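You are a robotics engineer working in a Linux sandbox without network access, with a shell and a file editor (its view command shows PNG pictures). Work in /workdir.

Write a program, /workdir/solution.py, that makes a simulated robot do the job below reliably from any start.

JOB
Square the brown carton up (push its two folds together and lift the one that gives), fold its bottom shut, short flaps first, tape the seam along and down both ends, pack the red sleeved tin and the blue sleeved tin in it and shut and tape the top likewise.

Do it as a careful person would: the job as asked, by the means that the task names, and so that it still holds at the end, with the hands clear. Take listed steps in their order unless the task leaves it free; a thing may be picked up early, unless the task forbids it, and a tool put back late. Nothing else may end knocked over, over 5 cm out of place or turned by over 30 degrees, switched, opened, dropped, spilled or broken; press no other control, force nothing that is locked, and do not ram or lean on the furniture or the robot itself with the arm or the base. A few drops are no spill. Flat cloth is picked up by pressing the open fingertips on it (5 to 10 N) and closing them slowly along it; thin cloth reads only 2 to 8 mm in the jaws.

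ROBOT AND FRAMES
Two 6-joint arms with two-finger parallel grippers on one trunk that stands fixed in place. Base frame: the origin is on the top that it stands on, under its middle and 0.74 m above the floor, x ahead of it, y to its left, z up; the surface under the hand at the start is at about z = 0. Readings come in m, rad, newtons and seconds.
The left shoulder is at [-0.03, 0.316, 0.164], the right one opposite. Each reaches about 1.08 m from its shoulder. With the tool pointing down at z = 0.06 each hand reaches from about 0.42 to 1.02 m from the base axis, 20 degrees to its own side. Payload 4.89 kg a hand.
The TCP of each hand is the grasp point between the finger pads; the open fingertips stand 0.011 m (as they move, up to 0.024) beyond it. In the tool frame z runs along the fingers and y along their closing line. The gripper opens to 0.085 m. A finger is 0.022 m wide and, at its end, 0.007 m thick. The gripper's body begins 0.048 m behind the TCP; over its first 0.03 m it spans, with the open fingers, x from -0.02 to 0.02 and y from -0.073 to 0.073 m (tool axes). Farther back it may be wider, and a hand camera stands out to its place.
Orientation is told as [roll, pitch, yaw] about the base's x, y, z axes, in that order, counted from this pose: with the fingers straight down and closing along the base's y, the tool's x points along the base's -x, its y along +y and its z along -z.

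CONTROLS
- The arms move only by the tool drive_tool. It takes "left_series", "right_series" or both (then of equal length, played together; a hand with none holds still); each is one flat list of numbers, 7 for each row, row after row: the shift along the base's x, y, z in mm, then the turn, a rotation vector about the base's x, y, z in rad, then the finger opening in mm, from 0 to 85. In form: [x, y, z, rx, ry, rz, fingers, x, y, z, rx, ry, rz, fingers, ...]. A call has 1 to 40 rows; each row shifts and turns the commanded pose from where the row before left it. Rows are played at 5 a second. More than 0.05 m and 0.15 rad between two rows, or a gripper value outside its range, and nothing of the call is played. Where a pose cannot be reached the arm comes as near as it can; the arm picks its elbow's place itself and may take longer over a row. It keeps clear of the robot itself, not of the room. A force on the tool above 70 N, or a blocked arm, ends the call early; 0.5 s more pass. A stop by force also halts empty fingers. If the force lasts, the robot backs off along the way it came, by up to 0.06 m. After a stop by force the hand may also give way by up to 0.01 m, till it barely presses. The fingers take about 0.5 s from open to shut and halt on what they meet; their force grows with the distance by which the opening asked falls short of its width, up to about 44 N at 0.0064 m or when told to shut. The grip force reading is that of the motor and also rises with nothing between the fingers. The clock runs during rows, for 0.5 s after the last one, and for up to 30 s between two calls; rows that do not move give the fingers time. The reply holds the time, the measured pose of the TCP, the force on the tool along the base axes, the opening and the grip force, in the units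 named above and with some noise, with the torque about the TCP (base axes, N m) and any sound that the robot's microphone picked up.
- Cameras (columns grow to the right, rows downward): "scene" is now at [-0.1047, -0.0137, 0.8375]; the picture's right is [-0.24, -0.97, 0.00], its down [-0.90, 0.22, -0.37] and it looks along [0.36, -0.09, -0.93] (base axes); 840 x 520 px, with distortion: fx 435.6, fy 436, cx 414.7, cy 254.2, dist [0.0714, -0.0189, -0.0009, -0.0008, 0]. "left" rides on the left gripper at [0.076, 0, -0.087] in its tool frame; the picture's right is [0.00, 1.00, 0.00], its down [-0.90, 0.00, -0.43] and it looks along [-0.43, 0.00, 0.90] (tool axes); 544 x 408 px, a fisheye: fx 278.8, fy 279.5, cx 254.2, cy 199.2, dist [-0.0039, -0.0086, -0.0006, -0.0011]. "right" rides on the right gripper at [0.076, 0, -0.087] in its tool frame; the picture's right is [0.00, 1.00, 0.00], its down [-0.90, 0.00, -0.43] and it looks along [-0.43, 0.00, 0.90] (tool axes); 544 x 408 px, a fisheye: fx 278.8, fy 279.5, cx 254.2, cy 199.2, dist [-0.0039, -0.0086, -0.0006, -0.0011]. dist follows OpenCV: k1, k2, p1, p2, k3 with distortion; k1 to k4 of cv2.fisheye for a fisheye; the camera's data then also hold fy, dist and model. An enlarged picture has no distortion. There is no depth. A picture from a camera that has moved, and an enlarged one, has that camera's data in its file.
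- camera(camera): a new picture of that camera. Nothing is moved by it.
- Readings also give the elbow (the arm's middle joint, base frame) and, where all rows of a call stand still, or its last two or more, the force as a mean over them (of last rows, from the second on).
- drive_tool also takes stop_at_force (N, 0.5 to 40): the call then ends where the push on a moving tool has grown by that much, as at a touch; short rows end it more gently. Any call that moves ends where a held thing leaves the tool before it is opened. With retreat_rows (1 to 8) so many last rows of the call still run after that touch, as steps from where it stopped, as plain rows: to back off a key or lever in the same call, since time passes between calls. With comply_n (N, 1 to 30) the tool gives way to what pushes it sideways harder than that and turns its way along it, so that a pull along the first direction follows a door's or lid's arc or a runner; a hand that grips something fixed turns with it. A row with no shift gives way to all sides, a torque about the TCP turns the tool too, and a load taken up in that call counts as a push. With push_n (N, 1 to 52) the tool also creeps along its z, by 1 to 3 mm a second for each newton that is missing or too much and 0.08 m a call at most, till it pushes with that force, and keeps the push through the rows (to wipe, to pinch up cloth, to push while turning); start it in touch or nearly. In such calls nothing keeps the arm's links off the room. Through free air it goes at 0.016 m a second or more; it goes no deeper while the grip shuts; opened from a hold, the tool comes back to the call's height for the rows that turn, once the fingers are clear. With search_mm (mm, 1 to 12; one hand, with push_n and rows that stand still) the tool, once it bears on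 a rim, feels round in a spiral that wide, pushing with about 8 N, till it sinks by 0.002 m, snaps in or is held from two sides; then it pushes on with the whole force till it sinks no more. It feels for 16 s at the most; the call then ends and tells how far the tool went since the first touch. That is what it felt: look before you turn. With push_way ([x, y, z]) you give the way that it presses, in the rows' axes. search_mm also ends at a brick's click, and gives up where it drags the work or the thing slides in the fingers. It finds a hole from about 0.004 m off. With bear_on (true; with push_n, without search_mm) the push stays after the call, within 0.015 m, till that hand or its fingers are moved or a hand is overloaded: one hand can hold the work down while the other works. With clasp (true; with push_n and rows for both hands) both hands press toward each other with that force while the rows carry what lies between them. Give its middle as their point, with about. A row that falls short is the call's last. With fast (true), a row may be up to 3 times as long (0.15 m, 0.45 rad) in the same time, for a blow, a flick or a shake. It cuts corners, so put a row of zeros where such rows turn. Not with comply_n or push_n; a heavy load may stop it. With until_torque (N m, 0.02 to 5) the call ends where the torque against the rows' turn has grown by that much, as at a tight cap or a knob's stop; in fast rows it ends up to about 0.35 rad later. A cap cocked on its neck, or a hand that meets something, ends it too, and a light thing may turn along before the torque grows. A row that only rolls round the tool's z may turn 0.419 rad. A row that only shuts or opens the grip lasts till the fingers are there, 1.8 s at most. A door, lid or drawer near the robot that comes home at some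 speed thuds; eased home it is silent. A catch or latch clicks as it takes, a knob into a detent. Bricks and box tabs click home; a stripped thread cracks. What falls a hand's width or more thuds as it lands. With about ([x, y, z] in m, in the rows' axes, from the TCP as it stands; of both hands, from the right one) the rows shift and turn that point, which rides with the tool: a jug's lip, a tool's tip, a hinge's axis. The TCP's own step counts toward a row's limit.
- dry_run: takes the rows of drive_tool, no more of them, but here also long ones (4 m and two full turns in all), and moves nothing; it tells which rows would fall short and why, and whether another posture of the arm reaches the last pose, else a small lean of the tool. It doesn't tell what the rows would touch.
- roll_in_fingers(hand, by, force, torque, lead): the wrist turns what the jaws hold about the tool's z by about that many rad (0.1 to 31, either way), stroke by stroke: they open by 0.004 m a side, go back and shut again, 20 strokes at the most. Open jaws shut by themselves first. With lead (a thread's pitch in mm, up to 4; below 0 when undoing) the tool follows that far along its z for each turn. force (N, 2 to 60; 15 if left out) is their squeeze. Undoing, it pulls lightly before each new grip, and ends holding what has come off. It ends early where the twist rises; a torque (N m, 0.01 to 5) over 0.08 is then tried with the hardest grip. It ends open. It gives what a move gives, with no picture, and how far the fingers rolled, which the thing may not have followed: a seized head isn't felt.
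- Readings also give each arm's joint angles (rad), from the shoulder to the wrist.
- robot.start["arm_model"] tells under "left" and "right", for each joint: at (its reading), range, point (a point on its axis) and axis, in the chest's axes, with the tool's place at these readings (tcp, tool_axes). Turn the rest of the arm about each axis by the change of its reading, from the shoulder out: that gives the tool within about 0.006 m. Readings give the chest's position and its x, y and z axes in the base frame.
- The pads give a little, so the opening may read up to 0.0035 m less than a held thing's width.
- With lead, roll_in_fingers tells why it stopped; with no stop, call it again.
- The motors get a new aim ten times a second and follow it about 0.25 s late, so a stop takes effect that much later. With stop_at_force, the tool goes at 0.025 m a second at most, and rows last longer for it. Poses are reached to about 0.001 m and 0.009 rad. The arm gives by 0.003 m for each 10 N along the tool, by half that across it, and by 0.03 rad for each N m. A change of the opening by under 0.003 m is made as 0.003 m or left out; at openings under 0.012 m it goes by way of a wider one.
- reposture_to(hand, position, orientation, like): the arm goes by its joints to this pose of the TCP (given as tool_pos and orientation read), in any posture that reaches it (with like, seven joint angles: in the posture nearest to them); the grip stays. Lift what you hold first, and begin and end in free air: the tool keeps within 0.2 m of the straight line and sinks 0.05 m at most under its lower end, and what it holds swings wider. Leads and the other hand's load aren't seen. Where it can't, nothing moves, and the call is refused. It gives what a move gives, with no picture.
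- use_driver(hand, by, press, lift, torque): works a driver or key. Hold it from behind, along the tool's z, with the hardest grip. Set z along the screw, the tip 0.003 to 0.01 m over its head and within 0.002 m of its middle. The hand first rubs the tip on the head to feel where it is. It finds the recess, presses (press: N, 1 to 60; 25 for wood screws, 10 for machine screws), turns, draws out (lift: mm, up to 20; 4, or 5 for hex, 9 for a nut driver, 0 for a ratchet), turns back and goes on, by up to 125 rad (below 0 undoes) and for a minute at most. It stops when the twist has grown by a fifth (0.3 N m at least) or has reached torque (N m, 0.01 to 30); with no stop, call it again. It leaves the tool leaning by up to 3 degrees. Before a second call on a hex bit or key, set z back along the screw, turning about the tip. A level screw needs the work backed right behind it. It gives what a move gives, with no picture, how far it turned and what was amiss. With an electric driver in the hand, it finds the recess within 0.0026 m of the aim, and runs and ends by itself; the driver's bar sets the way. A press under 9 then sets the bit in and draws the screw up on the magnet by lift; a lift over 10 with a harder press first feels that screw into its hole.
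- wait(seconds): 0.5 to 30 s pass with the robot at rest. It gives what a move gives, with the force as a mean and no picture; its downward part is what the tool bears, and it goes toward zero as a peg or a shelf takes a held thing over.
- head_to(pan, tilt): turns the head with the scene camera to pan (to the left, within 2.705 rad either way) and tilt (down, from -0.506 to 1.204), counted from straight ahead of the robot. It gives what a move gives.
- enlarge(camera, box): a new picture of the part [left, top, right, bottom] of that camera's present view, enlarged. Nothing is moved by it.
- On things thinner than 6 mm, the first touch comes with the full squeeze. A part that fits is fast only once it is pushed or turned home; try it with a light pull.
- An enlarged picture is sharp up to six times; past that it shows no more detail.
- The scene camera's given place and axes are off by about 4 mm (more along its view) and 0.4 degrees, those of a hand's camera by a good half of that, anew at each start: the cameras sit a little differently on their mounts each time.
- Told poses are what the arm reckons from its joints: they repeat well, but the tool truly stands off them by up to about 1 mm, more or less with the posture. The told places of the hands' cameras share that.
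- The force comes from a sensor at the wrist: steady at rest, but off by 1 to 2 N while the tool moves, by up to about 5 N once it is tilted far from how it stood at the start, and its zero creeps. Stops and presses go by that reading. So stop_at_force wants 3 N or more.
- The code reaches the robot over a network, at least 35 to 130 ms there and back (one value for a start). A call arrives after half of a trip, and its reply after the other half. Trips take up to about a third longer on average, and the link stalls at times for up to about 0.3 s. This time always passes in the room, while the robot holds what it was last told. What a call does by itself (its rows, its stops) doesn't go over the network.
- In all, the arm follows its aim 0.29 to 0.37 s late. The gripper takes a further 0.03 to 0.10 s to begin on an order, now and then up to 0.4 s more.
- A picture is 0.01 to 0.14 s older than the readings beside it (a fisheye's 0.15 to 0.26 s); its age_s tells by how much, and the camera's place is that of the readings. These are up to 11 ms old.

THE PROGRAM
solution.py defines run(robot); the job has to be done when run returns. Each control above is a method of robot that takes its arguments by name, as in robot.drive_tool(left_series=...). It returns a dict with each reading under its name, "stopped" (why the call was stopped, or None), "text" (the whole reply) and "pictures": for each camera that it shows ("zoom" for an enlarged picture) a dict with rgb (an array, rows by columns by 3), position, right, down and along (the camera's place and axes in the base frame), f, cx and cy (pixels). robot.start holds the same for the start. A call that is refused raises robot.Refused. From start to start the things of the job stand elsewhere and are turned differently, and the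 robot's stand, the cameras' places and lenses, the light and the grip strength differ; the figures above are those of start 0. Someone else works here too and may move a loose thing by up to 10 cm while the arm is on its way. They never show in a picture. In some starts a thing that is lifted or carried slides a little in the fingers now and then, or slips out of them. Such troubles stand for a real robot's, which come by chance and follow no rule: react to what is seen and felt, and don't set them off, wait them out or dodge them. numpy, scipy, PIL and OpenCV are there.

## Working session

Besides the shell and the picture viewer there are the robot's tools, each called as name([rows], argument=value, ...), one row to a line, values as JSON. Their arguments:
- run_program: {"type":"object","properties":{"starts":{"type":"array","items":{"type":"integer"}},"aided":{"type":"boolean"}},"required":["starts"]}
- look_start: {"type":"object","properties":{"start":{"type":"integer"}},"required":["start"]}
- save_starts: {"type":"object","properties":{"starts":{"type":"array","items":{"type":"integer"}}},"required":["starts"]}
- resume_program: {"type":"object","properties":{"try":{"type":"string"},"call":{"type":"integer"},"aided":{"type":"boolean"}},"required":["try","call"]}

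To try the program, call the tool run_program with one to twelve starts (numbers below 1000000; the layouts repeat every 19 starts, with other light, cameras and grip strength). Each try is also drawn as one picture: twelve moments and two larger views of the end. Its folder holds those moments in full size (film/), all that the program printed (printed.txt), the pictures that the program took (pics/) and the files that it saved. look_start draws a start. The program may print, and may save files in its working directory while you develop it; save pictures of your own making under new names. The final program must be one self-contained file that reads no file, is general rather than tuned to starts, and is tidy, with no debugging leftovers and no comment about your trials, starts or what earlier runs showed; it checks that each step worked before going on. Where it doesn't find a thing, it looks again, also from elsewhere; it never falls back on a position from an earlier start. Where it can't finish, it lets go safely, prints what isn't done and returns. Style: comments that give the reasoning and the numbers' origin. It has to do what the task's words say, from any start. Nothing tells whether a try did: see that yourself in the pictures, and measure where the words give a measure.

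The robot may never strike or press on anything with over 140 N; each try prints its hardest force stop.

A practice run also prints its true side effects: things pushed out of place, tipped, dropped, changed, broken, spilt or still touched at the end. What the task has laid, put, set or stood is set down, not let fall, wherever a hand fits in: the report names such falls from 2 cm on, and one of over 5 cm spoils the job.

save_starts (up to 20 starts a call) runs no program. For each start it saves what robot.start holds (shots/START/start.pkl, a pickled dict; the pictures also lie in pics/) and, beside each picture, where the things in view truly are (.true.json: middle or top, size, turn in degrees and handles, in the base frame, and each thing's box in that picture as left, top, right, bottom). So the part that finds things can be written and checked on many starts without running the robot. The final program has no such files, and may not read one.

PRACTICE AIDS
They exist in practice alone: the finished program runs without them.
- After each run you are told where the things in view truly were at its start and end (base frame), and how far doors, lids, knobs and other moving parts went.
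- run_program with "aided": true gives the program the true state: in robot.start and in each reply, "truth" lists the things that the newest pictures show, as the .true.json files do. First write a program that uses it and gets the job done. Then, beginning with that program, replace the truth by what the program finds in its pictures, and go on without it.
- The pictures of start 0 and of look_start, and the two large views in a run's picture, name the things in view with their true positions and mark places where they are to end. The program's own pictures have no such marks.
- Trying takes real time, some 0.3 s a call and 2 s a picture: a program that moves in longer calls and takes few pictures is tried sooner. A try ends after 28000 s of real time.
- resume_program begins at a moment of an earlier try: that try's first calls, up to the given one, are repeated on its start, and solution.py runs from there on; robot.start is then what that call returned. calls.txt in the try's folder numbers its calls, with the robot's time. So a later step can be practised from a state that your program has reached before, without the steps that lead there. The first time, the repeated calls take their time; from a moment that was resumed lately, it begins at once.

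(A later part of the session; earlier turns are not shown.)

```bash
cd /workdir; cat dev/kmock.py; cat dev/lay.py | head -40
```

```text
# kinematic mock of the whole job on true layouts: kmock.py K [K..]
import sys,time,pickle,io,contextlib,traceback
sys.path.insert(0,'/workdir/dev')
import lay, xlib
src=''.join(open('/workdir/src/'+f).read() for f in('a_geo.py','b_arm.py','c_things.py','e_job.py'))
S=type(sys)('S'); exec(compile(src,'SRC','exec'),S.__dict__); import numpy as np
open('/tmp/SRC.py','w').write(src)
def true_map(k):
    dy,dx,th,B=lay.layout(k)
    P=np.stack(list(np.meshgrid(*[S.MAP_LOW[i]+S.MAP_STEP*np.arange(S.MAP_SHAPE[i]) for i in(0,1)],indexing='ij'))+[np.zeros(S.MAP_SHAPE)+0.003],-1)
    d=np.min([xlib.sdf(P,*b) for n,b in B.items()]+[P[...,1]-(dy-0.8),P[...,0]+0.12-dx],0)
    return np.maximum(d,0),{n:[B[n]] for n in('leaf','leaf2','wall')},th
class Rob:
    class Refused(Exception): pass
    def __init__(s,k):
        s.d=pickle.load(open(f'/workdir/shots/{k}/start.pkl','rb')); s.t=0; s.n=0; s.low=[]
        s.q={h:xlib.qof(s.d,h) for h in('left','right')}; s.M={h:xlib.fk(h,s.q[h]) for h in s.q}; s.w={h:0.085 for h in s.q}; s.start=s.reply(); s.held={}
    def reply(s):
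        r=dict(s.d,text='',stopped=None,heard='rip snap')
        for h in s.q: r[h+'_tool_pos']=list(s.M[h][:3,3]); r[h+'_orientation']=xlib.rpy(s.M[h]); r[h+'_joint angles']=xlib.q7(s.q[h]); r[h+'_grip_width']=s.w[h]
        return r
    def drive_tool(s,left_series=None,right_series=None,**kw):
        ser={h:np.reshape(v,(-1,7)) for h,v in(('left',left_series),('right',right_series)) if v is not None}; s.n+=1; s.t+=0.6; worst=(9,)
        for i in range(len(list(ser.values())[0])):
            s.t+=max(0.2,max(np.linalg.norm(v[i,:3]) for v in ser.values())/25*('stop_at_force' in kw))
            for h,v in ser.items():
                assert np.linalg.norm(v[i,:3])<=50 and np.linalg.norm(v[i,3:6])<=0.15 and 0<=v[i,6]<=85,v[i]
                s.M[h]=xlib.T(s.M[h][:3,3]+v[i,:3]/1000,xlib.Rot.from_rotvec(v[i,3:6]).as_matrix()@s.M[h][:3,:3]); s.w[h]=max(v[i,6]/1000,s.held.get(h,0))
                if v[i,6]>0: s.held.pop(h,0)
                q=xlib.ik(h,s.M[h]); c=xlib.clear(h,q,s.q['left' if h=='right' else 'right'],s.w[h])
                if np.abs(q-s.q[h]).max()>0.7: c=(-0.4,'jump%d'%np.abs(q-s.q[h]).argmax())
                s.q[h]=q; worst=min(worst,c+(h,))
        if worst[0]<0: s.low.append((s.step,[f.name for f in traceback.extract_stack() if f.filename=='SRC'][-3:-1],worst))
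        return s.reply()
    def wait(s,seconds): s.t+=seconds; return s.reply()
def go(k,seed=None):
    """seed: also move one thing by 10 cm at a random approach"""
    rob=Rob(k); places,bench,clutter=pickle.load(open('/workdir/dev/surv/%d.pkl'%k,'rb')); tall={'bench':bench}
    rng=np.random.default_rng(seed); when=[-1 if seed is None else rng.integers(0,24) if seed>=100 else seed]; notes=[]
    def disturb(name):
        when[0]-=1
        if when[0]!=-1: return
        c=job.cell
        for _ in range(500):
            a=rng.random()*6.283; step=np.array([[0.095*np.cos(a),0.095*np.sin(a),rng.uniform(-20,20)]])
            f0=job.box.frame if name=='box' else job.places[name]; mid=S.pose(S.X*S.FLAT_MIDDLE*(name=='carton')); f=S.shifted(f0@mid,step)[0]@np.linalg.inv(mid)
            pts=job.box.points() if name=='box' else S.CARTON_POINTS if name=='carton' else S.BALLS[name]
            if job.plan.floor_room([f],pts,[name]).min()>0.012:
                notes.append('MOVED %s in "%s" to %s'%(name,rob.step,np.round(f[:2,3],2).tolist()))
                if name=='box': job.set_box(job.box.but(frame=f))
                else: job.set_place(name,f)
                return f
    class Eyes:
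        def __init__(s,cell): s.cell=cell
        def survey(s):
            c=s.cell; c.blocks.update(tall); c.clutter=clutter
            c.drive({a:[S.raised(a.aim,0.42-a.aim[2,3])] for a in c.arms}); c.fold_back(*c.arms)
            return places
        def loose_thing(s,name,places,arm):
            job.set_place(name,places[name]); f=disturb(name)
            if f is None: rob.held[arm.side]=0.022 if name=='gun' else 0.057
            return places[name] if f is None else f
        def grip_on_gun(s,a,g): return g
    rooms={}
    if not hasattr(S.Cell,'begin0'): S.Cell.begin0=S.Cell.begin; S.Cell.grip0=S.Cell.grip; S.Cell.drive0=S.Cell.drive
    def begin(c,*m,**k): rooms[rob.step]=min(rooms.get(rob.step,1),*[x.room for x in m]); S.Cell.begin0(c,*m,**k)
    def grip(c,arm,op):
        fr=traceback.extract_stack()[-2].name
        if op==0 and fr=='pick': rob.held[arm.side]=0.022 if arm.opening<0.06 else 0.057
        if op==0 and fr=='pinch': rob.held[arm.side]=0.0036
        S.Cell.grip0(c,arm,op)
    def drive(c,paths,*a,**k):
        S.Cell.drive0(c,paths,*a,**k); fr=[f for f in traceback.extract_stack() if f.filename=='SRC']
        f=next((f for f in fr if f.name in('clasp','square')),None)
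        if f:   # forces as if in touch
            n=drive.count[f.lineno]=drive.count.get(f.lineno,0); line=src.split('\n')[f.lineno-1]
            if 'pair, 2, 3' in line or 'squeeze, -' in line: c.right.force=c.right.force+8*S.unit((c.right.tool-c.left.tool)[:3,3])
    drive.count={}
    S.Cell.begin=begin; S.Cell.grip=grip; S.Cell.drive=drive; S.Eyes=Eyes; S.Cell.press=lambda *a: None
    def check(j):
        if traceback.extract_stack()[-2].name!='let_go' and disturb('box' if j.box else 'carton') is not None: raise S.Trouble('moved')
    def look(j):
        j.packed|=set(j.missing())
        if seed is not None:   # things end a little off
            if j.box and j.shapes and np.abs(j.box.frame-j.shapes[0].frame).max()>1e-6 or j.box and 'carton' in j.places:
                j.box=j.box.but(frame=S.shifted(j.box.frame,rng.normal(0,[0.004,0.004,1.8])[None])[0])
            elif not j.box and np.abs(j.places['carton']-j.squaring_site).max()<1e-9: j.set_place('carton',S.shifted(j.places['carton'],rng.normal(0,[0.005,0.004,2.5])[None])[0])
        if j.box:
            j.forget('carton'); b=j.box
            if j.shapes and j.shapes[0].folded[2]>max(40,b.folded[2]+5): b=j.shapes[0]
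            j.set_box(b)
            if b.folded[2]>80:
                try: j.cell.begin(j.plan.peeking(b))
                except S.Trouble: notes.append('nopeek')
                j.set_box(S.Box(b.frame,b.shut+(b.upper_end,)))
        j.cell.fold_back(*j.cell.arms)
    S.Job.check_in_place=check; S.Job.notice_move=lambda j: None; S.Job.look_around=look
    if not hasattr(S.Planner,'sliding0'): S.Planner.sliding0=S.Planner.sliding
    def sliding(p,*a):
        r=S.Planner.sliding0(p,*a)
        if not r or len(r)>8: notes.append('gunway%d'%len(r or []))
        return r
    S.Planner.sliding=sliding; S.print=lambda m: notes.append(m[30:-1]) if 'moved' not in m and 'not where' not in m else None
    job=S.Job(rob); job.flaps_clear={1:False,-1:False}; t0=time.time(); out=''; acts=[]; a0=job.attempt
    job.attempt=lambda a: (acts.append(getattr(a,'__name__','pack')),a0(a))
    try:
        for what,step in [('survey',job.survey),('plan',job.choose_sites)]+[(s[0],S.partial(job.accomplish,s[1:])) for s in job.steps()]:
            rob.step=what
            cache='/tmp/plan%d.pkl'%k; keys='taping_site turning_site sense squaring_site rolling_site gun_spot gun_stays reserved'.split()
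            if what=='plan' and seed is not None: job.__dict__.update(pickle.load(open(cache,'rb'))); job.rolling_site=S.Box(job.rolling_site); continue
            step()
            if what=='plan':
                pickle.dump({**{x:getattr(job,x) for x in keys},'rolling_site':job.rolling_site.frame},open(cache,'wb')); P=lambda f: np.round(S.table_place(f),2).tolist()
                out+=' W%s S%s T%s%+d gun%s %.0fs'%(P(job.taping_site),P(job.squaring_site)+P(job.rolling_site.frame)[1:2],P(job.turning_site),job.sense,P(job.gun_spot)+[job.gun_stays],time.time()-t0)
        res='OK'
    except Exception as e:
        res='FAIL %s: %r %s'%(what,e,[(f.name,f.lineno) for f in traceback.extract_tb(e.__traceback__) if f.filename=='SRC'][-3:])
    go.job=job
    print(k,'' if seed is None else seed,res,'sim %.0f cpu %.0f'%(rob.t,time.time()-t0),'n%d'%len(acts),{a:acts.count(a) for a in acts if acts.count(a)>2} or '',out.replace(', ',','),list(dict.fromkeys(notes)) or '',{k[-12:]:round(v*1000) for k,v in rooms.items() if v<0.006} or '',rob.low[:1] or '',flush=True)
if __name__=='__main__':
    for k in sys.argv[1:]: go(*map(int,k.split(':')))
# true layouts for offline checks
import json,glob,sys
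sys.path.insert(0,'/workdir/dev'); from xlib import *
DY={0:.05,1:.3,2:-.4,3:.15,4:0,5:0,6:-.05,7:0,8:0,9:.2,10:.3,11:0,12:.1,13:.05,14:.05,15:.1,16:.15,17:.1,18:.1}
def box(x0,x1,y0,y1,h): return T([(x0+x1)/2,(y0+y1)/2,0]),np.array([(x1-x0)/2,(y1-y0)/2,h])
def leaf(x,y,yaw):
    R=rot(Z,rad(yaw+90)); f=np.array([x,y,0])-R@[0.0965,0,0]; R2=R@rot(Y,rad(27))
    return T(f+R2@[0.02,0,0.1485],R2),np.array([0.02,0.21,0.1485])
def layout(k):
    dy=DY[k]; dx=-0.05 if k in(0,6,13,14) else 0; th={}
    for f in glob.glob(f'/workdir/shots/{k}/pics/*.true.json'):
        for t in json.load(open(f))['things']:
            if 'centre' in t and 'yaw' in t and not(t['name']=='leaflet' and t['centre'][1]>dy): th[t['name']]=(*t['centre'][:2],t['yaw'])
    extra={1:{'red tape gun':(0.229,-0.25,-18)},2:{'brown carton':(0.16,-0.64,-44),'leaflet':(0.59,-0.70,-90)},6:{'brown carton':(0.1,-0.24,-7)},
      8:{'red tape gun':(0.25,-0.62,10)},9:{'red tape gun':(0.33,-0.43,15)},10:{'red tape gun':(0.27,-0.33,0)},12:{'red tape gun':(0.25,-0.5,0)},15:{'red tape gun':(0.25,-0.52,0)},16:{'red tape gun':(0.25,-0.47,0)}}
    for n,v in extra.get(k,{}).items(): th.setdefault(n,v)
    B={'leaf':leaf(*th['leaflet']),'leaf2':leaf(0.6+dx,dy+0.45,-90),'wall':(T([0.82+dx,0,0.5]),np.array([0.1,2,1])),'nuts':box(0.17+dx,0.35+dx,dy+0.075,dy+0.23,0.047),
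       'handles':box(0.37+dx,0.475+dx,dy+0.092,dy+0.2,0.02),'blocks':box(0.22+dx,0.49+dx,dy+0.25,dy+0.9,0.06),'pies':box(0.565+dx,0.67+dx,dy-0.045,dy+0.18,0.045),'pie':box(0.57+dx,0.67+dx,dy-0.75,dy-0.65,0.045)}
    return dy,dx,th,B
```

```bash
cd /workdir && export OMP_NUM_THREADS=1; cat runs/074_start116/log.txt | cut -c1-250; sed -n '/    def survey/,/^    def [a-z_]*(self, .*arm/p' src/d_see.py | head -70; sed -n '/^def find_path/,/^def [a-z]/p' src/a_geo.py; python - <<'E'
import sys; sys.path.insert(0,'/workdir/dev')
from see import *
ims=[cv2.imread(f)[...,::-1] for f in sorted(glob.glob('runs/074_start116/pics/*scene.png'))[:1]+sorted(glob.glob('runs/074_start116/film/*'))[-1:]]
sheet(ims,2,900)
E
```

```text
STEP 0 survey real 0
1 survey:1982/survey:1232 t=2 |l p[384,-60,420] F[0.4,0.0,-0.3] M[0.01,0.05,0.0] w85.3 |r p[141,-788,420] F[0.0,0.1,-0.6] M[0.01,0.0,0.0] w85.3
2 clear_view:1157/fold_back:610 t=5 |l p[289,385,502] F[-1.1,-0.1,-0.6] M[0.01,-0.14,-0.09] w85.3
  !!TROUBLE ('no free way',) survey:1982 survey:1235 calibrate:1175 clear_view:1157 fold_back:608 way_to:571 find_path:217
3  t=5 camera scene
    def survey(self):
        """Find the loose things, and note all else on the bench as things to keep clear of."""
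        cell = self.cell
        # Until the bench has been seen, the hands keep above the leaflets' height and go no farther ahead.
        cell.drive({arm: [raised(arm.aim, max(0, 0.42 - arm.aim[2, 3]))] for arm in cell.arms})
        cell.blocks["bench"] = [(pose([0.75, 0, 0]), np.array([0.5, 2, 0.3])),
                                (pose(X * (max(arm.tool[0, 3] for arm in cell.arms) + 0.25)), np.array([0.1, 2, 2]))]
        self.calibrate()
        places, pictures = self.find_things(list(OUTLINES), {})
        pictures = [picture for picture in pictures if picture.model != "fisheye"]
        leaflets = [place for picture in pictures for place in find_leaflets(picture)]
        cell.clutter = clutter_map(pictures, places, leaflets)
        if leaflets:   # their stands are 17 cm deep, so the wall is no nearer than that behind them
            wall = pose(X * (max(place[0, 3] for place in leaflets) + 0.27)), np.array([0.1, 2, 2])
            cell.blocks["bench"] = [wall, *map(leaflet_block, leaflets)]
        return places

    def check(self, name, place, is_gone):
        """Stop if a look past or from a hand misses a thing; but not twice running at a place that a clear view has confirmed."""
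        before = self.doubted.pop(name, None)
        if (before is None or apart(before, place)[0] > 0.012) and is_gone():
            self.doubted[name] = place
            raise Trouble(f"the {name} is not where it was")

    def loose_thing(self, name, places, arm):
def find_path(clearance, start, goal, spread, margin):
    """Corners of a path between two points of a configuration space, by two random trees.

    clearance maps points to the room left there. The path keeps `margin`, except near its ends,
    which may be tighter; `spread` is the scale of each coordinate.
    """
    ends = clearance(np.array([start, goal]))

    def length(step):
        return norm(step / spread)

    def is_free(a, b):
        points = np.linspace(a, b, int(length(b - a) / 0.05) + 2)
        ramp = np.minimum(ends[0] + 0.02 * length(points - start), ends[1] + 0.02 * length(points - goal))
        return (clearance(points) > np.minimum(margin, ramp - 0.002)).all()

    def nearest(tree, point):
        return tree[length(np.array([branch[-1] for branch in tree]) - point).argmin()]

    if is_free(start, goal):
        return [start, goal]
    chance = np.random.default_rng(0)
    trees = [[start]], [[goal]]
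    for count in range(3000):
        grown, other = trees[count % 2], trees[1 - count % 2]
        point = start + (goal - start) * chance.random() + chance.normal(0, spread)
        branch = nearest(grown, point)
        point = branch[-1] + (point - branch[-1]) * min(1, 0.7 / length(point - branch[-1]))
        if not is_free(branch[-1], point):
            continue
        grown.append(branch + [point])
        rest = nearest(other, point)
        if is_free(point, rest[-1]):
            path = (grown[-1] + rest[::-1])[::-1 if count % 2 else 1]
            corners, at = [start], 0
            while at < len(path) - 1:
                at = next(k for k in range(len(path) - 1, at, -1) if k == at + 1 or is_free(path[at], path[k]))
                corners.append(path[at])
            return corners
    raise Trouble("no free way")
```

View /workdir/v/a.png

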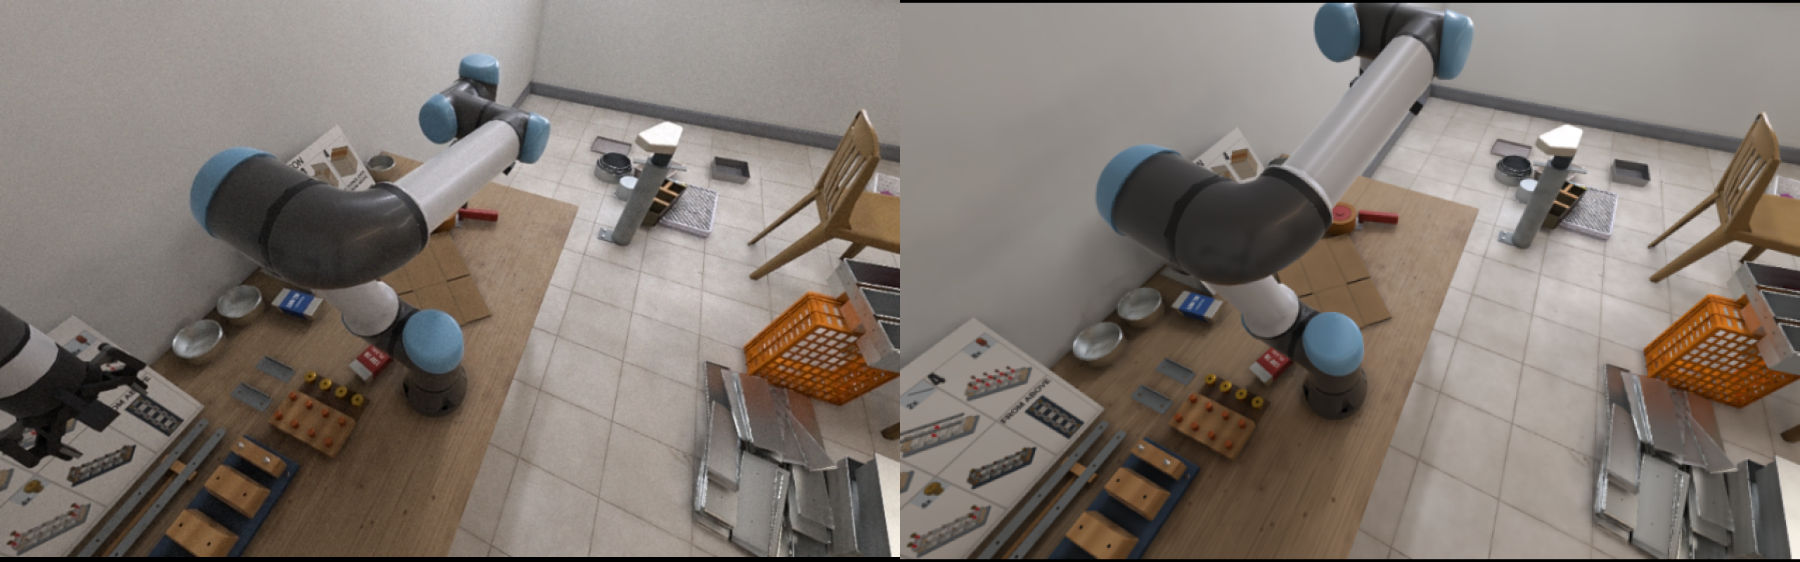

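```bash
cd /workdir && export OMP_NUM_THREADS=1; python - <<'E'
import sys; sys.path.insert(0,'/workdir/dev')
from see import *
ims=[]
for r in('074_start115','074_start119','074_start138'):
    for l,D in logged(r):
        if 'grip_on_gun' in l['by']:
            p=picture_of(l,D); c=FakeCell(l,D); arm=c.left; grip=np.array(l['held']['left'][1])
            pads=S.pose(arm.tool[:3,3],S.axes(arm.tool[:3,1],arm.tool[:3,0])); o=[]
            for reach in((0.003,4),(0.024,16),(0.036,30)):
                g,s=S.OUTLINES['gun'].refine(p,arm.tool@S.inverse(grip),0.003,reach,pads); G=S.inverse(g)@arm.tool
                o.append('%.2f d%s a%.0f'%(s,np.round((G-grip)[:3,3]*1000),np.degrees(S.apart(G,grip)[1])))
            print(r,l['call'],o); im=D['rgb'].copy(); cv2.putText(im,r[-3:]+' %d'%l['call'],(5,25),0,0.8,(0,255,0),2); ims.append(im)
sheet(ims,5,360)
E
```

```text
074_start115 152 ['0.50 d[-2. -0.  4.] a1', '0.51 d[-3. -0.  7.] a2', '0.51 d[-3. -0.  7.] a2']
074_start115 336 ['0.53 d[-13.  -0.   3.] a2', '0.53 d[-13.  -0.   3.] a2', '0.53 d[-13.  -0.   3.] a3']
074_start115 364 ['0.52 d[-2.  0.  3.] a2', '0.52 d[-2.  0.  3.] a2', '0.52 d[-2.  0.  3.] a2']
074_start119 159 ['0.31 d[  1.  -0. -12.] a3', '0.36 d[ 14.  -0. -11.] a15', '0.42 d[ 7. -0.  5.] a31']
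074_start119 187 ['0.54 d[-7.  0.  1.] a2', '0.54 d[-7.  0.  0.] a2', '0.54 d[-6.  0.  0.] a2']
074_start119 466 ['0.54 d[-4. -0.  2.] a1', '0.54 d[-4.  0.  2.] a2', '0.54 d[-4. -0.  2.] a1']
074_start138 156 ['0.50 d[-11.  -0.   8.] a3', '0.50 d[-11.   0.   9.] a4', '0.50 d[-11.   0.   9.] a4']
074_start138 184 ['0.31 d[1. 0. 0.] a3', '0.39 d[12.  0.  3.] a22', '0.42 d[10.  0. 12.] a32']
074_start138 210 ['0.51 d[-9. -0.  9.] a3', '0.51 d[-9. -0.  9.] a3', '0.51 d[-9.  0. 10.] a3']
```

View /workdir/v/a.png

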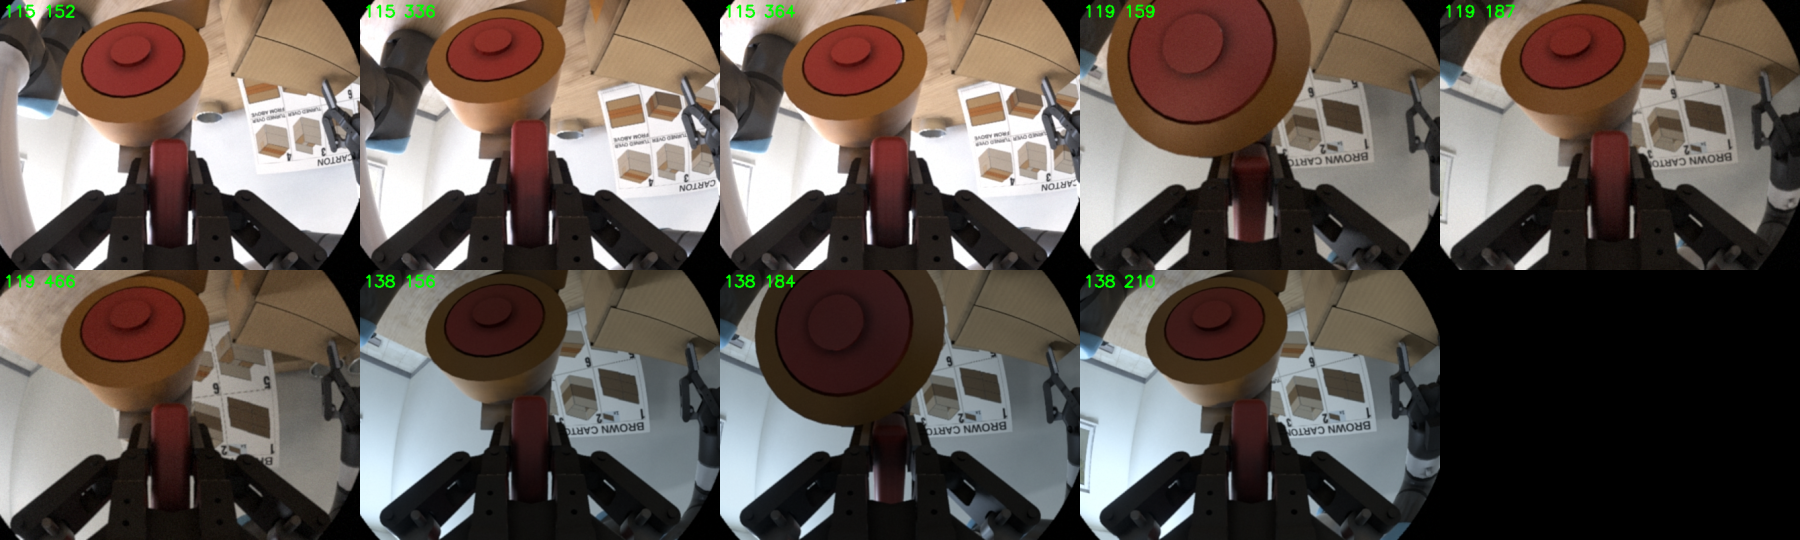

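```bash
cd /workdir && grep -vE "rooms|find_box" runs/074_start119/log.txt | awk '/^151 /,/^176 /' | cut -c1-150; echo; grep -vE "rooms|find_box" runs/074_start138/log.txt | awk '/^176 /,/^197 /' | cut -c1-150
```

```text
151 tape:2207/lift:1915 t=453 |l p[228,-223,81] F[0.2,0.4,-6.1] M[-0.04,-0.09,0.03] w21.8
152 travel:584/fold_back:610 t=462 |l p[291,385,503] F[1.0,-0.1,-3.5] M[0.12,0.14,0.03] w21.8
153 begin:595/travel:589 t=468 |r p[400,-31,270] F[-1.1,-2.0,1.0] M[0.27,-0.24,-0.08] w65.5
154 notice_move:1862/glance:1167 t=468 camera scene
155 tape:2235/hold_down:2230 t=474 |r p[402,-30,200] F[-1.1,-0.4,11.5] M[0.18,-0.31,-0.09] w62.8
156 hold_down:2231/press:537 t=476 |r p[402,-30,199] F[-1.3,-1.9,15.6] M[0.12,-0.29,-0.06] w63.2
157 tape:2236/travel:589 t=484 |l p[246,-215,322] F[-0.6,-0.9,-3.6] M[0.13,-0.16,0.12] w21.8
158 hand_picture:1197/wait:529 t=485 |l p[246,-215,322] F[-0.5,-1.0,-3.9] M[0.11,-0.18,0.13] w21.8 |r p[402,-30,199] F[0.0,-1.4,16.2] M[0.19,-0.26,-0.
159 grip_on_gun:1260/hand_picture:1201 t=485 camera left
  !!TROUBLE ('the gun does not show in the fingers',) tape:2237 grip_on_gun:1264
160 open:1920/grip:526 t=488 |r p[402,-30,203] F[-2.2,-1.8,6.6] M[0.16,-0.28,-0.04] w79.6
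161 notice_move:1862/glance:1167 t=488 camera scene
162 let_go:1886/withdraw:556 t=492 |l p[247,-215,322] F[-0.4,-0.9,-3.9] M[0.1,-0.17,0.11] w21.8 |r p[433,-22,267] F[-1.2,-1.1,1.3] M[0.15,-0.26,-0.05]
163 travel:584/fold_back:610 t=499 |r p[290,-385,503] F[-0.6,1.6,2.3] M[-0.05,0.07,-0.1] w79.6
164 put:1931/travel:589 t=507 |l p[227,-222,82] F[0.1,0.7,-5.7] M[-0.03,-0.1,0.06] w21.8
165 put:1932/lower:543 t=510 |l p[227,-223,31] F[-0.1,1.1,-4.9] M[-0.18,-0.2,0.08] w21.8
166 open:1920/grip:526 t=511 |l p[227,-222,32] F[0.2,0.3,-1.7] M[0.11,0.15,0.04] w50.3
167 put:1933/leave:1926 t=513 |l p[266,-262,90] F[0.0,0.8,-1.5] M[0.05,0.13,0.07] w50.3
168 clear_view:1157/fold_back:610 t=520 |l p[290,385,502] F[1.0,-0.1,0.3] M[0.07,0.08,0.04] w50.3
169 look:1171/glance:1167 t=520 camera scene
170 box:1276/close_up:1194 t=520 enlarge scene
  BOX (367 -78 -133.7) up-1 [69, 63, 51, 51] a90 err(-2 -4 -0.7) bb=53 rb=89 rw=88
171 begin:595/travel:589 t=529 |l p[266,-261,90] F[0.2,0.3,-1.3] M[0.08,0.14,0.03] w50.3
172 hand_picture:1197/wait:529 t=530 |l p[266,-261,90] F[0.1,0.7,-1.3] M[0.05,0.12,0.04] w50.3 |r p[290,-385,503] F[0.0,1.6,3.3] M[0.04,0.17,-0.13] w7
173 loose_thing:1254/hand_picture:1201 t=530 camera left
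  again gun (176 -195 134.6) 0.58 was (179 -199 134.9) true (181 -200 135.0)
174 tape:2206/pick:1905 t=532 |l p[252,-246,67] F[0.1,0.5,-1.4] M[0.06,0.13,0.05] w50.3
175 tape:2206/pick:1906 t=534 |l p[228,-222,31] F[0.5,0.4,-1.6] M[0.11,0.18,0.06] w50.3
176 pick:1907/grip:526 t=536 |l p[228,-223,31] F[0.9,0.9,-1.5] M[-0.08,0.01,0.11] w21.8

176 begin:595/travel:589 t=550 |r p[408,-29,270] F[-0.8,-1.0,0.3] M[0.12,-0.11,-0.01] w65.5
177 notice_move:1862/glance:1167 t=550 camera scene
178 tape:2235/hold_down:2230 t=556 |r p[410,-30,199] F[-1.6,-0.3,9.6] M[0.08,-0.08,-0.06] w65.1
179 hold_down:2231/press:537 t=557 |r p[410,-29,198] F[-1.4,-1.8,13.6] M[-0.03,-0.13,0.0] w65.5
180 hold_down:2231/press:537 t=559 |r p[410,-29,198] F[-1.8,-2.4,15.3] M[-0.1,-0.14,0.03] w65.5
181 tape:2236/travel:589 t=568 |l p[250,-207,312] F[-1.6,-0.3,-4.7] M[0.03,-0.32,0.08] w22.0
182 tape:2236/travel:589 t=569 |l p[254,-212,322] F[-2.2,-0.4,-4.9] M[0.05,-0.38,0.14] w22.0
183 hand_picture:1197/wait:529 t=570 |l p[254,-212,322] F[-1.8,-0.9,-4.7] M[0.11,-0.33,0.15] w22.0 |r p[410,-29,198] F[-1.6,-2.1,15.2] M[-0.08,-0.13,0
184 grip_on_gun:1260/hand_picture:1201 t=570 camera left
  !!TROUBLE ('the gun does not show in the fingers',) tape:2237 grip_on_gun:1264
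185 open:1920/grip:526 t=573 |r p[410,-29,201] F[-2.0,-1.2,7.1] M[0.05,-0.12,-0.02] w82.3
186 notice_move:1862/glance:1167 t=573 camera scene
187 let_go:1886/withdraw:556 t=578 |l p[254,-212,322] F[-2.2,-0.5,-4.9] M[0.07,-0.38,0.15] w22.0 |r p[442,-20,265] F[-0.8,-0.7,0.5] M[0.07,-0.11,-0.03
188 travel:584/fold_back:610 t=584 |r p[290,-385,503] F[0.5,-0.4,0.6] M[0.11,0.12,0.0] w81.9
189 put:1931/travel:589 t=588 |l p[234,-223,82] F[1.0,0.0,-3.1] M[-0.16,-0.19,0.08] w22.0
190 put:1932/lower:543 t=591 |l p[234,-223,34] F[0.2,0.0,1.4] M[-0.31,-0.27,0.08] w22.0
191 open:1920/grip:526 t=593 |l p[234,-223,34] F[0.5,0.6,0.7] M[-0.11,-0.01,0.11] w49.7
192 put:1933/leave:1926 t=595 |l p[274,-261,90] F[0.4,0.7,0.3] M[-0.08,0.04,0.07] w49.7
193 clear_view:1157/fold_back:610 t=602 |l p[290,385,502] F[0.1,0.7,1.7] M[-0.14,0.14,-0.07] w49.7
194 look:1171/glance:1167 t=602 camera scene
195 box:1276/close_up:1194 t=602 enlarge scene
  BOX (375 -78 -134.4) up-1 [69, 63, 51, 51] a90 err(-3 -4 -0.4) bb=53 rb=88 rw=88
196 begin:595/travel:589 t=611 |l p[277,-264,90] F[0.5,0.4,0.7] M[-0.07,-0.01,0.07] w49.7
197 hand_picture:1197/wait:529 t=612 |l p[277,-264,90] F[1.1,1.0,0.1] M[-0.1,0.1,0.15] w49.7 |r p[290,-385,503] F[0.6,-0.4,0.4] M[0.1,0.1,-0.01] w81.9
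```

```bash
cd /workdir && export OMP_NUM_THREADS=1; cat > /tmp/q7.py <<'E'
import sys; sys.path.insert(0,'/workdir/dev')
from see import *
def twist(arm,poses):
    P=np.array(poses); c=P[:,:3,:3]@arm.load[:,:3].mean(0); return 5*np.cross(c,-S.Z).__mul__(P[:,:3,1]).sum(-1)
for r in sorted(glob.glob('runs/074*')+glob.glob('runs/073*')):
    L=open(r+'/log.txt').read().split('\n')
    try: j=job_at(r[5:],7)
    except Exception: continue
    box=j.box; box=S.Box(box.frame,(),(65,65,52,52)); j.set_box(box); j.forget('gun')
    k=[int(l.split()[0]) for l in L if re.match(r'\d+ tape:\d+/lift',l)][0]
    k2=[int(l.split()[0]) for l in L if re.match(r'\d+ tape:\d+/travel',l)][0]
    out=[]
    for call,goal in (k,0),(k2-1,1):
        a=job_at(r[5:],6,call); a.cell.blocks=j.cell.blocks; arm=a.left; arm.load=S.load_of('gun',S.TAPING_GRIP); a.cell.drive=lambda p: out.append(twist(arm,p[arm]))
        try:
            if goal: a.cell.travel(arm,box.ground()@S.gun_pose(-0.156,box.top()-0.05,5)@S.TAPING_GRIP,0,a.right)
            else: a.cell.fold_back(arm)
        except S.Trouble as e: print(e)
    g=[l for l in L if 'TROUBLE' in l and 'gun' in l.split(')')[0]]
    print(r[5:],['n%d %.2f %.2f (%.2f)'%(len(t),t.min(),t.max(),t[0]) for t in out],len(g))
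E
python /tmp/q7.py; grep -B12 -A8 "carton is not where" runs/074_start133/log.txt | grep -E "find_box|BOX|TROUBLE" | cut -c1-150
```

```text
073_start100 ['n32 -0.38 -0.02 (-0.38)', 'n26 -0.06 0.08 (-0.01)'] 1
073_start105 ['n24 -0.38 -0.02 (-0.38)', 'n21 -0.23 0.02 (-0.04)'] 0
073_start106 ['n26 -0.38 -0.02 (-0.38)', 'n27 -0.03 0.14 (-0.03)'] 0
073_start107 ['n31 -0.38 -0.02 (-0.38)', 'n21 -0.23 0.02 (-0.05)'] 0
073_start108 ['n33 -0.38 -0.02 (-0.38)', 'n21 -0.23 0.02 (-0.05)'] 0
073_start109 ['n33 -0.38 -0.02 (-0.38)', 'n21 -0.23 0.02 (-0.05)'] 1
073_start110 ['n32 -0.38 -0.02 (-0.38)', 'n20 -0.23 0.02 (-0.05)'] 0
073_start111 ['n30 -0.38 -0.02 (-0.38)', 'n20 -0.23 0.02 (-0.05)'] 0
073_start112 ['n32 -0.38 -0.02 (-0.38)', 'n21 -0.23 0.02 (-0.05)'] 0
073_start113 ['n29 -0.38 -0.02 (-0.38)', 'n21 -0.23 0.02 (-0.05)'] 0
073_start95 ['n38 -0.38 -0.02 (-0.38)', 'n25 -0.16 0.02 (-0.03)'] 0
073_start98 ['n30 -0.38 -0.02 (-0.38)', 'n20 -0.23 0.02 (-0.05)'] 0
074_start115 ['n24 -0.38 -0.02 (-0.38)', 'n20 -0.23 0.02 (-0.05)'] 1
074_start119 ['n32 -0.38 -0.02 (-0.38)', 'n30 -0.00 0.25 (-0.00)'] 1
074_start121 ['n28 -0.38 -0.02 (-0.38)', 'n25 -0.02 0.10 (-0.02)'] 0
074_start122 ['n26 -0.38 -0.02 (-0.38)', 'n27 -0.03 0.14 (-0.03)'] 0
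074_start123 ['n37 -0.38 -0.02 (-0.38)', 'n20 -0.23 0.02 (-0.05)'] 0
074_start132 ['n29 -0.38 -0.02 (-0.38)', 'n20 -0.23 0.02 (-0.05)'] 0
074_start133 ['n34 -0.38 -0.02 (-0.38)', 'n21 -0.23 0.02 (-0.05)'] 0
074_start138 ['n32 -0.38 -0.02 (-0.38)', 'n20 -0.05 0.02 (-0.03)'] 14
074_start146 ['n33 -0.38 -0.02 (-0.38)', 'n21 -0.23 0.02 (-0.05)'] 0
  find_box (308 -42 24.5) up1 [0, 0, 0, 0] a90 err(1 -3 0.5) 0.70
  BOX (306 -39 24.2) up1 [3, 0, 3, 0] a90 err(-1 -0 0.2) 
  find_box (246 -114 45.5) up1 [3, 0, 3, 0] a90 err(-61 -75 21.5) 0.64
  !!TROUBLE ('the carton is not where it was',) steer:2044 check_in_place:1876 check:1250
  find_box (265 -122 46.1) up1 [3, 0, 3, 0] a90 err(-42 -83 22.1) 0.65
  find_box (307 -40 24.9) up1 [3, 0, 3, 0] a90 err(0 -1 0.9) 0.70
  find_box (307 -16 48.1) up1 [3, 0, 0, 0] a90 err(-2 4 5.1) 0.70
  BOX (308 -21 44.2) up1 [3, 0, 3, 0] a90 err(-1 -1 1.2) 
  find_box (203 -134 70.0) up1 [3, 0, 3, 0] a90 err(-106 -114 27.0) 0.65
  !!TROUBLE ('the carton is not where it was',) spread_long_flaps:2150 check_in_place:1876 check:1250
  find_box (206 -125 65.5) up1 [3, 0, 3, 0] a90 err(-103 -105 22.5) 0.64
```

```bash
cd /workdir && export OMP_NUM_THREADS=1 && cat /tmp/ed1.py && python - <<'E'
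exec(open('/tmp/ed1.py').read())
# --- load kept right way up
sub('b_arm.py',"""        self.load = NO_LOAD         # what the hand holds, as balls in the tool frame
""","""        self.load = NO_LOAD         # what the hand holds, as balls in the tool frame
        self.upright = 0 * Z        # which way is up for that, in the tool frame
""")
sub('b_arm.py',"""            return np.min([room, room_between(balls, other), reach - 0.05], 0)
""","""            # In a weak grip the gun swings round once it is 15 degrees past lying on edge; that counts as the margin.
            level = 0.044 + 0.1 * arm.shape(joints)[0][:, 2, :3] @ arm.upright
            return np.min([room, room_between(balls, other), reach - 0.05, level], 0)
""")
sub('b_arm.py',"""            if "left the tool" in str(reply["stopped"]) and not any(len(arm.load) for arm in paths):
""","""            if any(f"{arm.side} hand): the held thing left" in str(reply["stopped"]) and not len(arm.load) for arm in paths):
""")
sub('e_job.py',"""        self.held[arm.side], arm.load = (name, grip, self.places[name]), load_of(name, grip)
""","""        self.held[arm.side], arm.load, arm.upright = (name, grip, self.places[name]), load_of(name, grip), grip[2, :3]
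""")
sub('e_job.py',"""        arm.load = NO_LOAD
""","""        arm.load, arm.upright = NO_LOAD, 0 * Z
""")
# --- planner
sub('e_job.py',"""class Planner:
""","""def clear_of(reserved, name, places):
    \"\"\"For each place, how far a loose thing there is from the reserved balls, which have 1 cm to spare.\"\"\"
    return (map_value(map_of(reserved), apply(places, BALLS[name][:, :3])) - BALLS[name][:, 3]).min(-1) + 0.01


class Planner:
""")
sub('e_job.py',"""        balls = BALLS[name]
        room = self.floor_room(spots, balls, [name])
        spots, room = spots[room > 0.008], room[room > 0.008]
        clear = (map_value(map_of(reserved), apply(spots, balls[:, :3])) - balls[:, 3]).min(-1) + 0.01
""","""        room = self.floor_room(spots, BALLS[name], [name])
        spots, room = spots[room > 0.008], room[room > 0.008]
        clear = clear_of(reserved, name, spots)
""")
cut('e_job.py',"    def handing_over(","    def taping_site(",'''    def handing_over(self, place, arm, reserved):
        """An arm's move that lays the gun where the left hand can take it by its taping grip."""
        spots = np.array([on_table(*spot) for spot in product(sweep(0.18, 0.44, 0.02), sweep(-0.6, -0.2, 0.02), range(105, 300, 15))])
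        spots, rooms = self.parking("gun", spots, [TAPING_GRIP], reserved)
        spots, rooms = spots[rooms > 0][:150], rooms[rooms > 0][:150]
        moves = [Move(reaching(place, grip) + reaching(spot, grip), (spot, grip)) for spot in spots for grip in GUN_GRIPS]
        rooms = np.minimum(self.cell.rate(arm, moves, JAWS["gun"], work="gun"), np.repeat(rooms, len(GUN_GRIPS)))
        if not (rooms > 0).any():
            raise Trouble("no spot to pass the gun from hand to hand")
        move = moves[self.cell.merit(rooms).argmax()]
        move.room, move.moved = rooms[moves.index(move)], laid_out(move.way[0], GUN_BALLS)
        return move

    def fetching(self, place, reserved):
        """The same by either arm, and if it can be to a spot clear of the reserved balls, where the gun may stay."""
        ways = list(product((self.right, self.left), (reserved, NO_LOAD)))
        return self.best(ways, lambda way: [self.handing_over(place, *way)], "to fetch the gun")[1][0]

''')
sub('e_job.py',"""            with self.supposing(without=["gun"]):
                moves = self.closing(upside_down(site)) + self.closing(Box(site, (-1,)))
            return moves + [self.handing_over(site, gun, swept(*moves))]

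        return self.best(sites[order[room[order] > 0]], moves_of, "to tape the box")
""","""            with self.supposing(box=upside_down(site).roofed()):
                return [*self.closing(upside_down(site)), *self.closing(Box(site, (-1,))), self.handing_over(gun, self.right, NO_LOAD)]

        return self.best(sites[order[room[order] > 0]], moves_of, "to tape the box", 50)
""")
sub('e_job.py',"""    def sliding(self, place, grip, goal):
        \"\"\"The right hand's poses that slide the gun over the table; none if things are in the way.\"\"\"
        def room_at(places):
            arm_room = self.cell.rate(self.right, [""","""    def sliding(self, arm, place, grip, goal):
        \"\"\"A hand's poses that slide the gun over the table; none if things are in the way.\"\"\"
        def room_at(places):
            arm_room = self.cell.rate(arm, [""")
cut('e_job.py',"    def freeing(","    def drawing(",'''    def freeing(self, name, place, grips):
        """One hand's move that slides a cornered thing under its shut fingertips to where one of the grips has room."""
        steps = [(far * cos(angle), far * sin(angle), 0) for far in (0.05, 0.08, 0.12, 0.18) for angle in range(0, 360, 30)]
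        top = np.array([*BLOCKS[name][0][0][:2], LOOSE_HEIGHT])   # of the gun, that is its roll's hub
        holds = [touching(top, turn(Z, yaw) @ leaning(X, lean, camera * X), SHUT, -Z)
                 for lean in (15, 30, 45) for yaw in range(0, 360, 45) for camera in (1, -1)]

        def moves_of(goal):
            way = [blend(place, goal, share) for share in sweep(0, 1, 0.125)]
            taking, move = self.carrying(self.cell.arms, name, goal, grips, [goal]), self.drawing(name, way, holds, SHUT)
            self.moving(move, way, BALLS[name], name)
            return move, taking

        goals = shifted(place, np.array(steps))
        return self.best(goals[self.floor_room(goals, BALLS[name], [name]) > 0.005], moves_of, f"to get at the {name}", 48)[1][0]

''')
sub('e_job.py',"""FETCH_GRIPS = [gun_grip(lean, camera, at) for lean, at in ((22, -0.054), (30, -0.058), (12, -0.05), (0, -0.045), (40, -0.07))
               for camera in (1, -1)]
TAPING_GRIP = gun_grip(-44, 1, -0.05)
""","""TAPING_GRIP = gun_grip(-44, 1, -0.05)
GUN_GRIPS = [gun_grip(lean, camera, at) for lean, at in ((22, -0.054), (30, -0.058), (12, -0.05), (0, -0.045), (40, -0.07), (-22, -0.05))
             for camera in (1, -1)] + [TAPING_GRIP]
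""")
# --- job
sub('e_job.py',"""        self.gun_spot = self.gun_home = self.reserved = None
        self.gun_stays = self.shoved = False
""","""        self.reserved = {}     # for each loose thing, the balls of the planned moves that it had better be clear of
        self.gun_home = None   # where the gun lay when it was first taken
        self.shoved = False
""")
sub('e_job.py',"self.taping_site, self.reserved)","self.taping_site, self.reserved[name])")
sub('e_job.py',"self.plan.freeing(name, self.places[name]))","self.plan.freeing(name, self.places[name], TIN_GRIPS))")
sub('e_job.py',"""            raise Trouble(f"the fingers missed the {name}")
        return move.way
""","""            raise Trouble(f"the fingers missed the {name}")
        self.homes.setdefault(name, self.places[name])
        return move.way
""")
sub('e_job.py',"""        self.gun_home = None   # where the gun lay when it was first taken
""","""        self.homes = {}        # where each lay when it was first taken
""")
cut('e_job.py',"    def move_gun(","    # ---- making room",'''    def move_gun(self, move):
        """Take the gun to a spot, sliding it if there is a way: lifted flat, it pivots in a weak grip."""
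        arm, (spot, grip) = move.arm, move.way
        self.pick(arm, "gun", [grip])
        way = self.plan.sliding(arm, self.places["gun"], grip, spot)
        if way:
            self.cell.drive({arm: way}, 0.015, 0.08)
            self.leave(arm, "gun", spot)
        else:
            self.lift(arm, "gun", grip)
            self.put(arm, spot)

    def gun_is_at_hand(self):
        return self.plan.handling(self.left, "gun", [self.places["gun"]], TAPING_GRIP)[0] > 0.002

    def gun_is_home(self):
        return is_near(self.places["gun"], self.homes.get("gun", self.places["gun"]), 0.03, 18)

    def gun_is_aside(self):
        return self.gun_is_home() or clear_of(self.reserved["gun"], "gun", self.places["gun"]) > 0

    def fetch_gun(self):
        """Lay the gun where the left hand can take it for taping; if it has fallen into a corner, draw it out first."""
        try:
            move = self.plan.fetching(self.places["gun"], self.reserved["gun"])
        except Trouble:
            return self.drag("gun", self.plan.freeing("gun", self.places["gun"], GUN_GRIPS))
        self.move_gun(move)

    def return_gun(self):
        """Lay the gun back, as near to where it lay as an arm has room; by way of a handier spot if need be."""
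        steps = sorted(product((0, 0.015, -0.015), (0, 0.015, -0.015), (0, 10, -10)), key=np.count_nonzero)
        try:
            move = self.plan.carrying(self.cell.arms, "gun", self.places["gun"], GUN_GRIPS, shifted(self.homes["gun"], np.array(steps)))
        except Trouble:
            return self.fetch_gun()
        self.move_gun(move)

''')
cut('e_job.py',"            # If it can, the gun stays on its spot","    @staticmethod\n    def will_do(",'''            self.reserved["gun"] = swept(*taping[:-1], *turning)
            with plan.supposing(box=upside_down(self.taping_site).roofed()):
                fetching = plan.fetching(gun, self.reserved["gun"])
        self.reserved.update(dict.fromkeys(TINS, swept(*taping[:-1], *turning, *squaring, fetching)))

''')
cut('e_job.py',"        gun = (lambda: is_near(self.places[\"gun\"], self.gun_spot","        def packing(name, corner",'''        gun_aside, gun_at_hand = (self.gun_is_aside, self.return_gun), (self.gun_is_at_hand, self.fetch_gun)

        def at_site(name, moves_of, *stages, gun=gun_aside):
            return name, tins, (partial(self.box_is_placed, moves_of), self.steer), gun, *stages

        def closing(name, end):
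            return [at_site(f"fold the {name}'s short flaps", self.plan.closing, (self.long_flaps_are_clear, self.spread_long_flaps),
                            (lambda: min(self.box.folded[:2]) > 45, self.fold_short_flaps)),
                    at_site(f"fold the {name}'s long flaps", self.plan.long_folding, (lambda: min(self.box.folded[2:]) > 40, self.fold_long_flaps)),
                    at_site(f"tape the {name}", self.plan.taping, (lambda: end in self.box.shut, self.tape), gun=gun_at_hand)]

''')
sub('e_job.py','''("put the tape gun back", gun_back)]''','''("put the tape gun back", (self.gun_is_home, self.return_gun))]''')
E
sed -n '/^def apply/,/^def [a-z]/p' src/a_geo.py | head -8; grep -n "gun_spot\|gun_stays\|gun_home\|FETCH_GRIPS\|reserved" src/*.py dev/spy.py dev/kmock.py dev/see.py | cut -c1-170
```

```text
import re
def sub(f,a,b,n=1):
    p='/workdir/src/'+f; s=open(p).read()
    assert s.count(a)>=1,(f,a[:70]); assert n==0 or s.count(a)==n,(f,s.count(a),a[:70])
    open(p,'w').write(s.replace(a,b))
def cut(f,a,b,new):
    """replace from the start of a up to (not including) b"""
    p='/workdir/src/'+f; s=open(p).read(); assert s.count(a)==1,(f,s.count(a),a[:60]); i=s.index(a); j=s.index(b,i+1) if b else len(s)
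    open(p,'w').write(s[:i]+new+s[j:])
def apply(frames, points):
    """Points (n x 3, or one) given in one pose or in a stack of poses, in the base frame."""
    points = np.asarray(points, float)
    origin = frames[..., None, :3, 3] if points.ndim > 1 else frames[..., :3, 3]
    return points @ np.swapaxes(frames[..., :3, :3], -1, -2) + origin


def laid_out(frames, balls):
src/e_job.py:111:def clear_of(reserved, name, places):
src/e_job.py:112:    """For each place, how far a loose thing there is from the reserved balls, which have 1 cm to spare."""
src/e_job.py:113:    return (map_value(map_of(reserved), apply(places, BALLS[name][:, :3])) - BALLS[name][:, 3]).min(-1) + 0.01
src/e_job.py:169:    def parking(self, name, spots, grips, reserved):
src/e_job.py:172:        The thing had better be clear of the `reserved` balls, though the arms may find other moves.
src/e_job.py:176:        clear = clear_of(reserved, name, spots)
src/e_job.py:183:    def tin_spots(self, name, place, site, reserved):
src/e_job.py:188:            if any(self.parking(name, place[None], PACKING_GRIPS, reserved)[1] > ENOUGH):
src/e_job.py:190:            spots = self.parking(name, np.array(spots), PACKING_GRIPS, reserved)[0]
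src/e_job.py:195:    def handing_over(self, place, arm, reserved):
src/e_job.py:198:        spots, rooms = self.parking("gun", spots, [TAPING_GRIP], reserved)
src/e_job.py:208:    def fetching(self, place, reserved):
src/e_job.py:209:        """The same by either arm, and if it can be to a spot clear of the reserved balls, where the gun may stay."""
src/e_job.py:210:        ways = list(product((self.right, self.left), (reserved, NO_LOAD)))
src/e_job.py:520:        self.reserved = {}     # for each loose thing, the balls of the planned moves that it had better be clear of
src/e_job.py:661:            spots = self.plan.tin_spots(name, self.places[name], self.taping_site, self.reserved[name])
src/e_job.py:697:        return self.gun_is_home() or clear_of(self.reserved["gun"], "gun", self.places["gun"]) > 0
src/e_job.py:702:            move = self.plan.fetching(self.places["gun"], self.reserved["gun"])
src/e_job.py:733:            self.reserved["gun"] = swept(*taping[:-1], *turning)
src/e_job.py:735:                fetching = plan.fetching(gun, self.reserved["gun"])
src/e_job.py:736:        self.reserved.update(dict.fromkeys(TINS, swept(*taping[:-1], *turning, *squaring, fetching)))
dev/spy.py:115:            if k==1: log('  sites W',_mm(job.taping_site),'T',_mm(job.turning_site),job.sense,'S',_mm(job.squaring_site),_mm(job.rolling_site.frame),'gun',
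dev/kmock.py:109:            cache='/tmp/plan%d.pkl'%k; keys='taping_site turning_site sense squaring_site rolling_site gun_spot gun_stays reserved'.split()
dev/kmock.py:114:                out+=' W%s S%s T%s%+d gun%s %.0fs'%(P(job.taping_site),P(job.squaring_site)+P(job.rolling_site.frame)[1:2],P(job.turning_site),job.sense,
```

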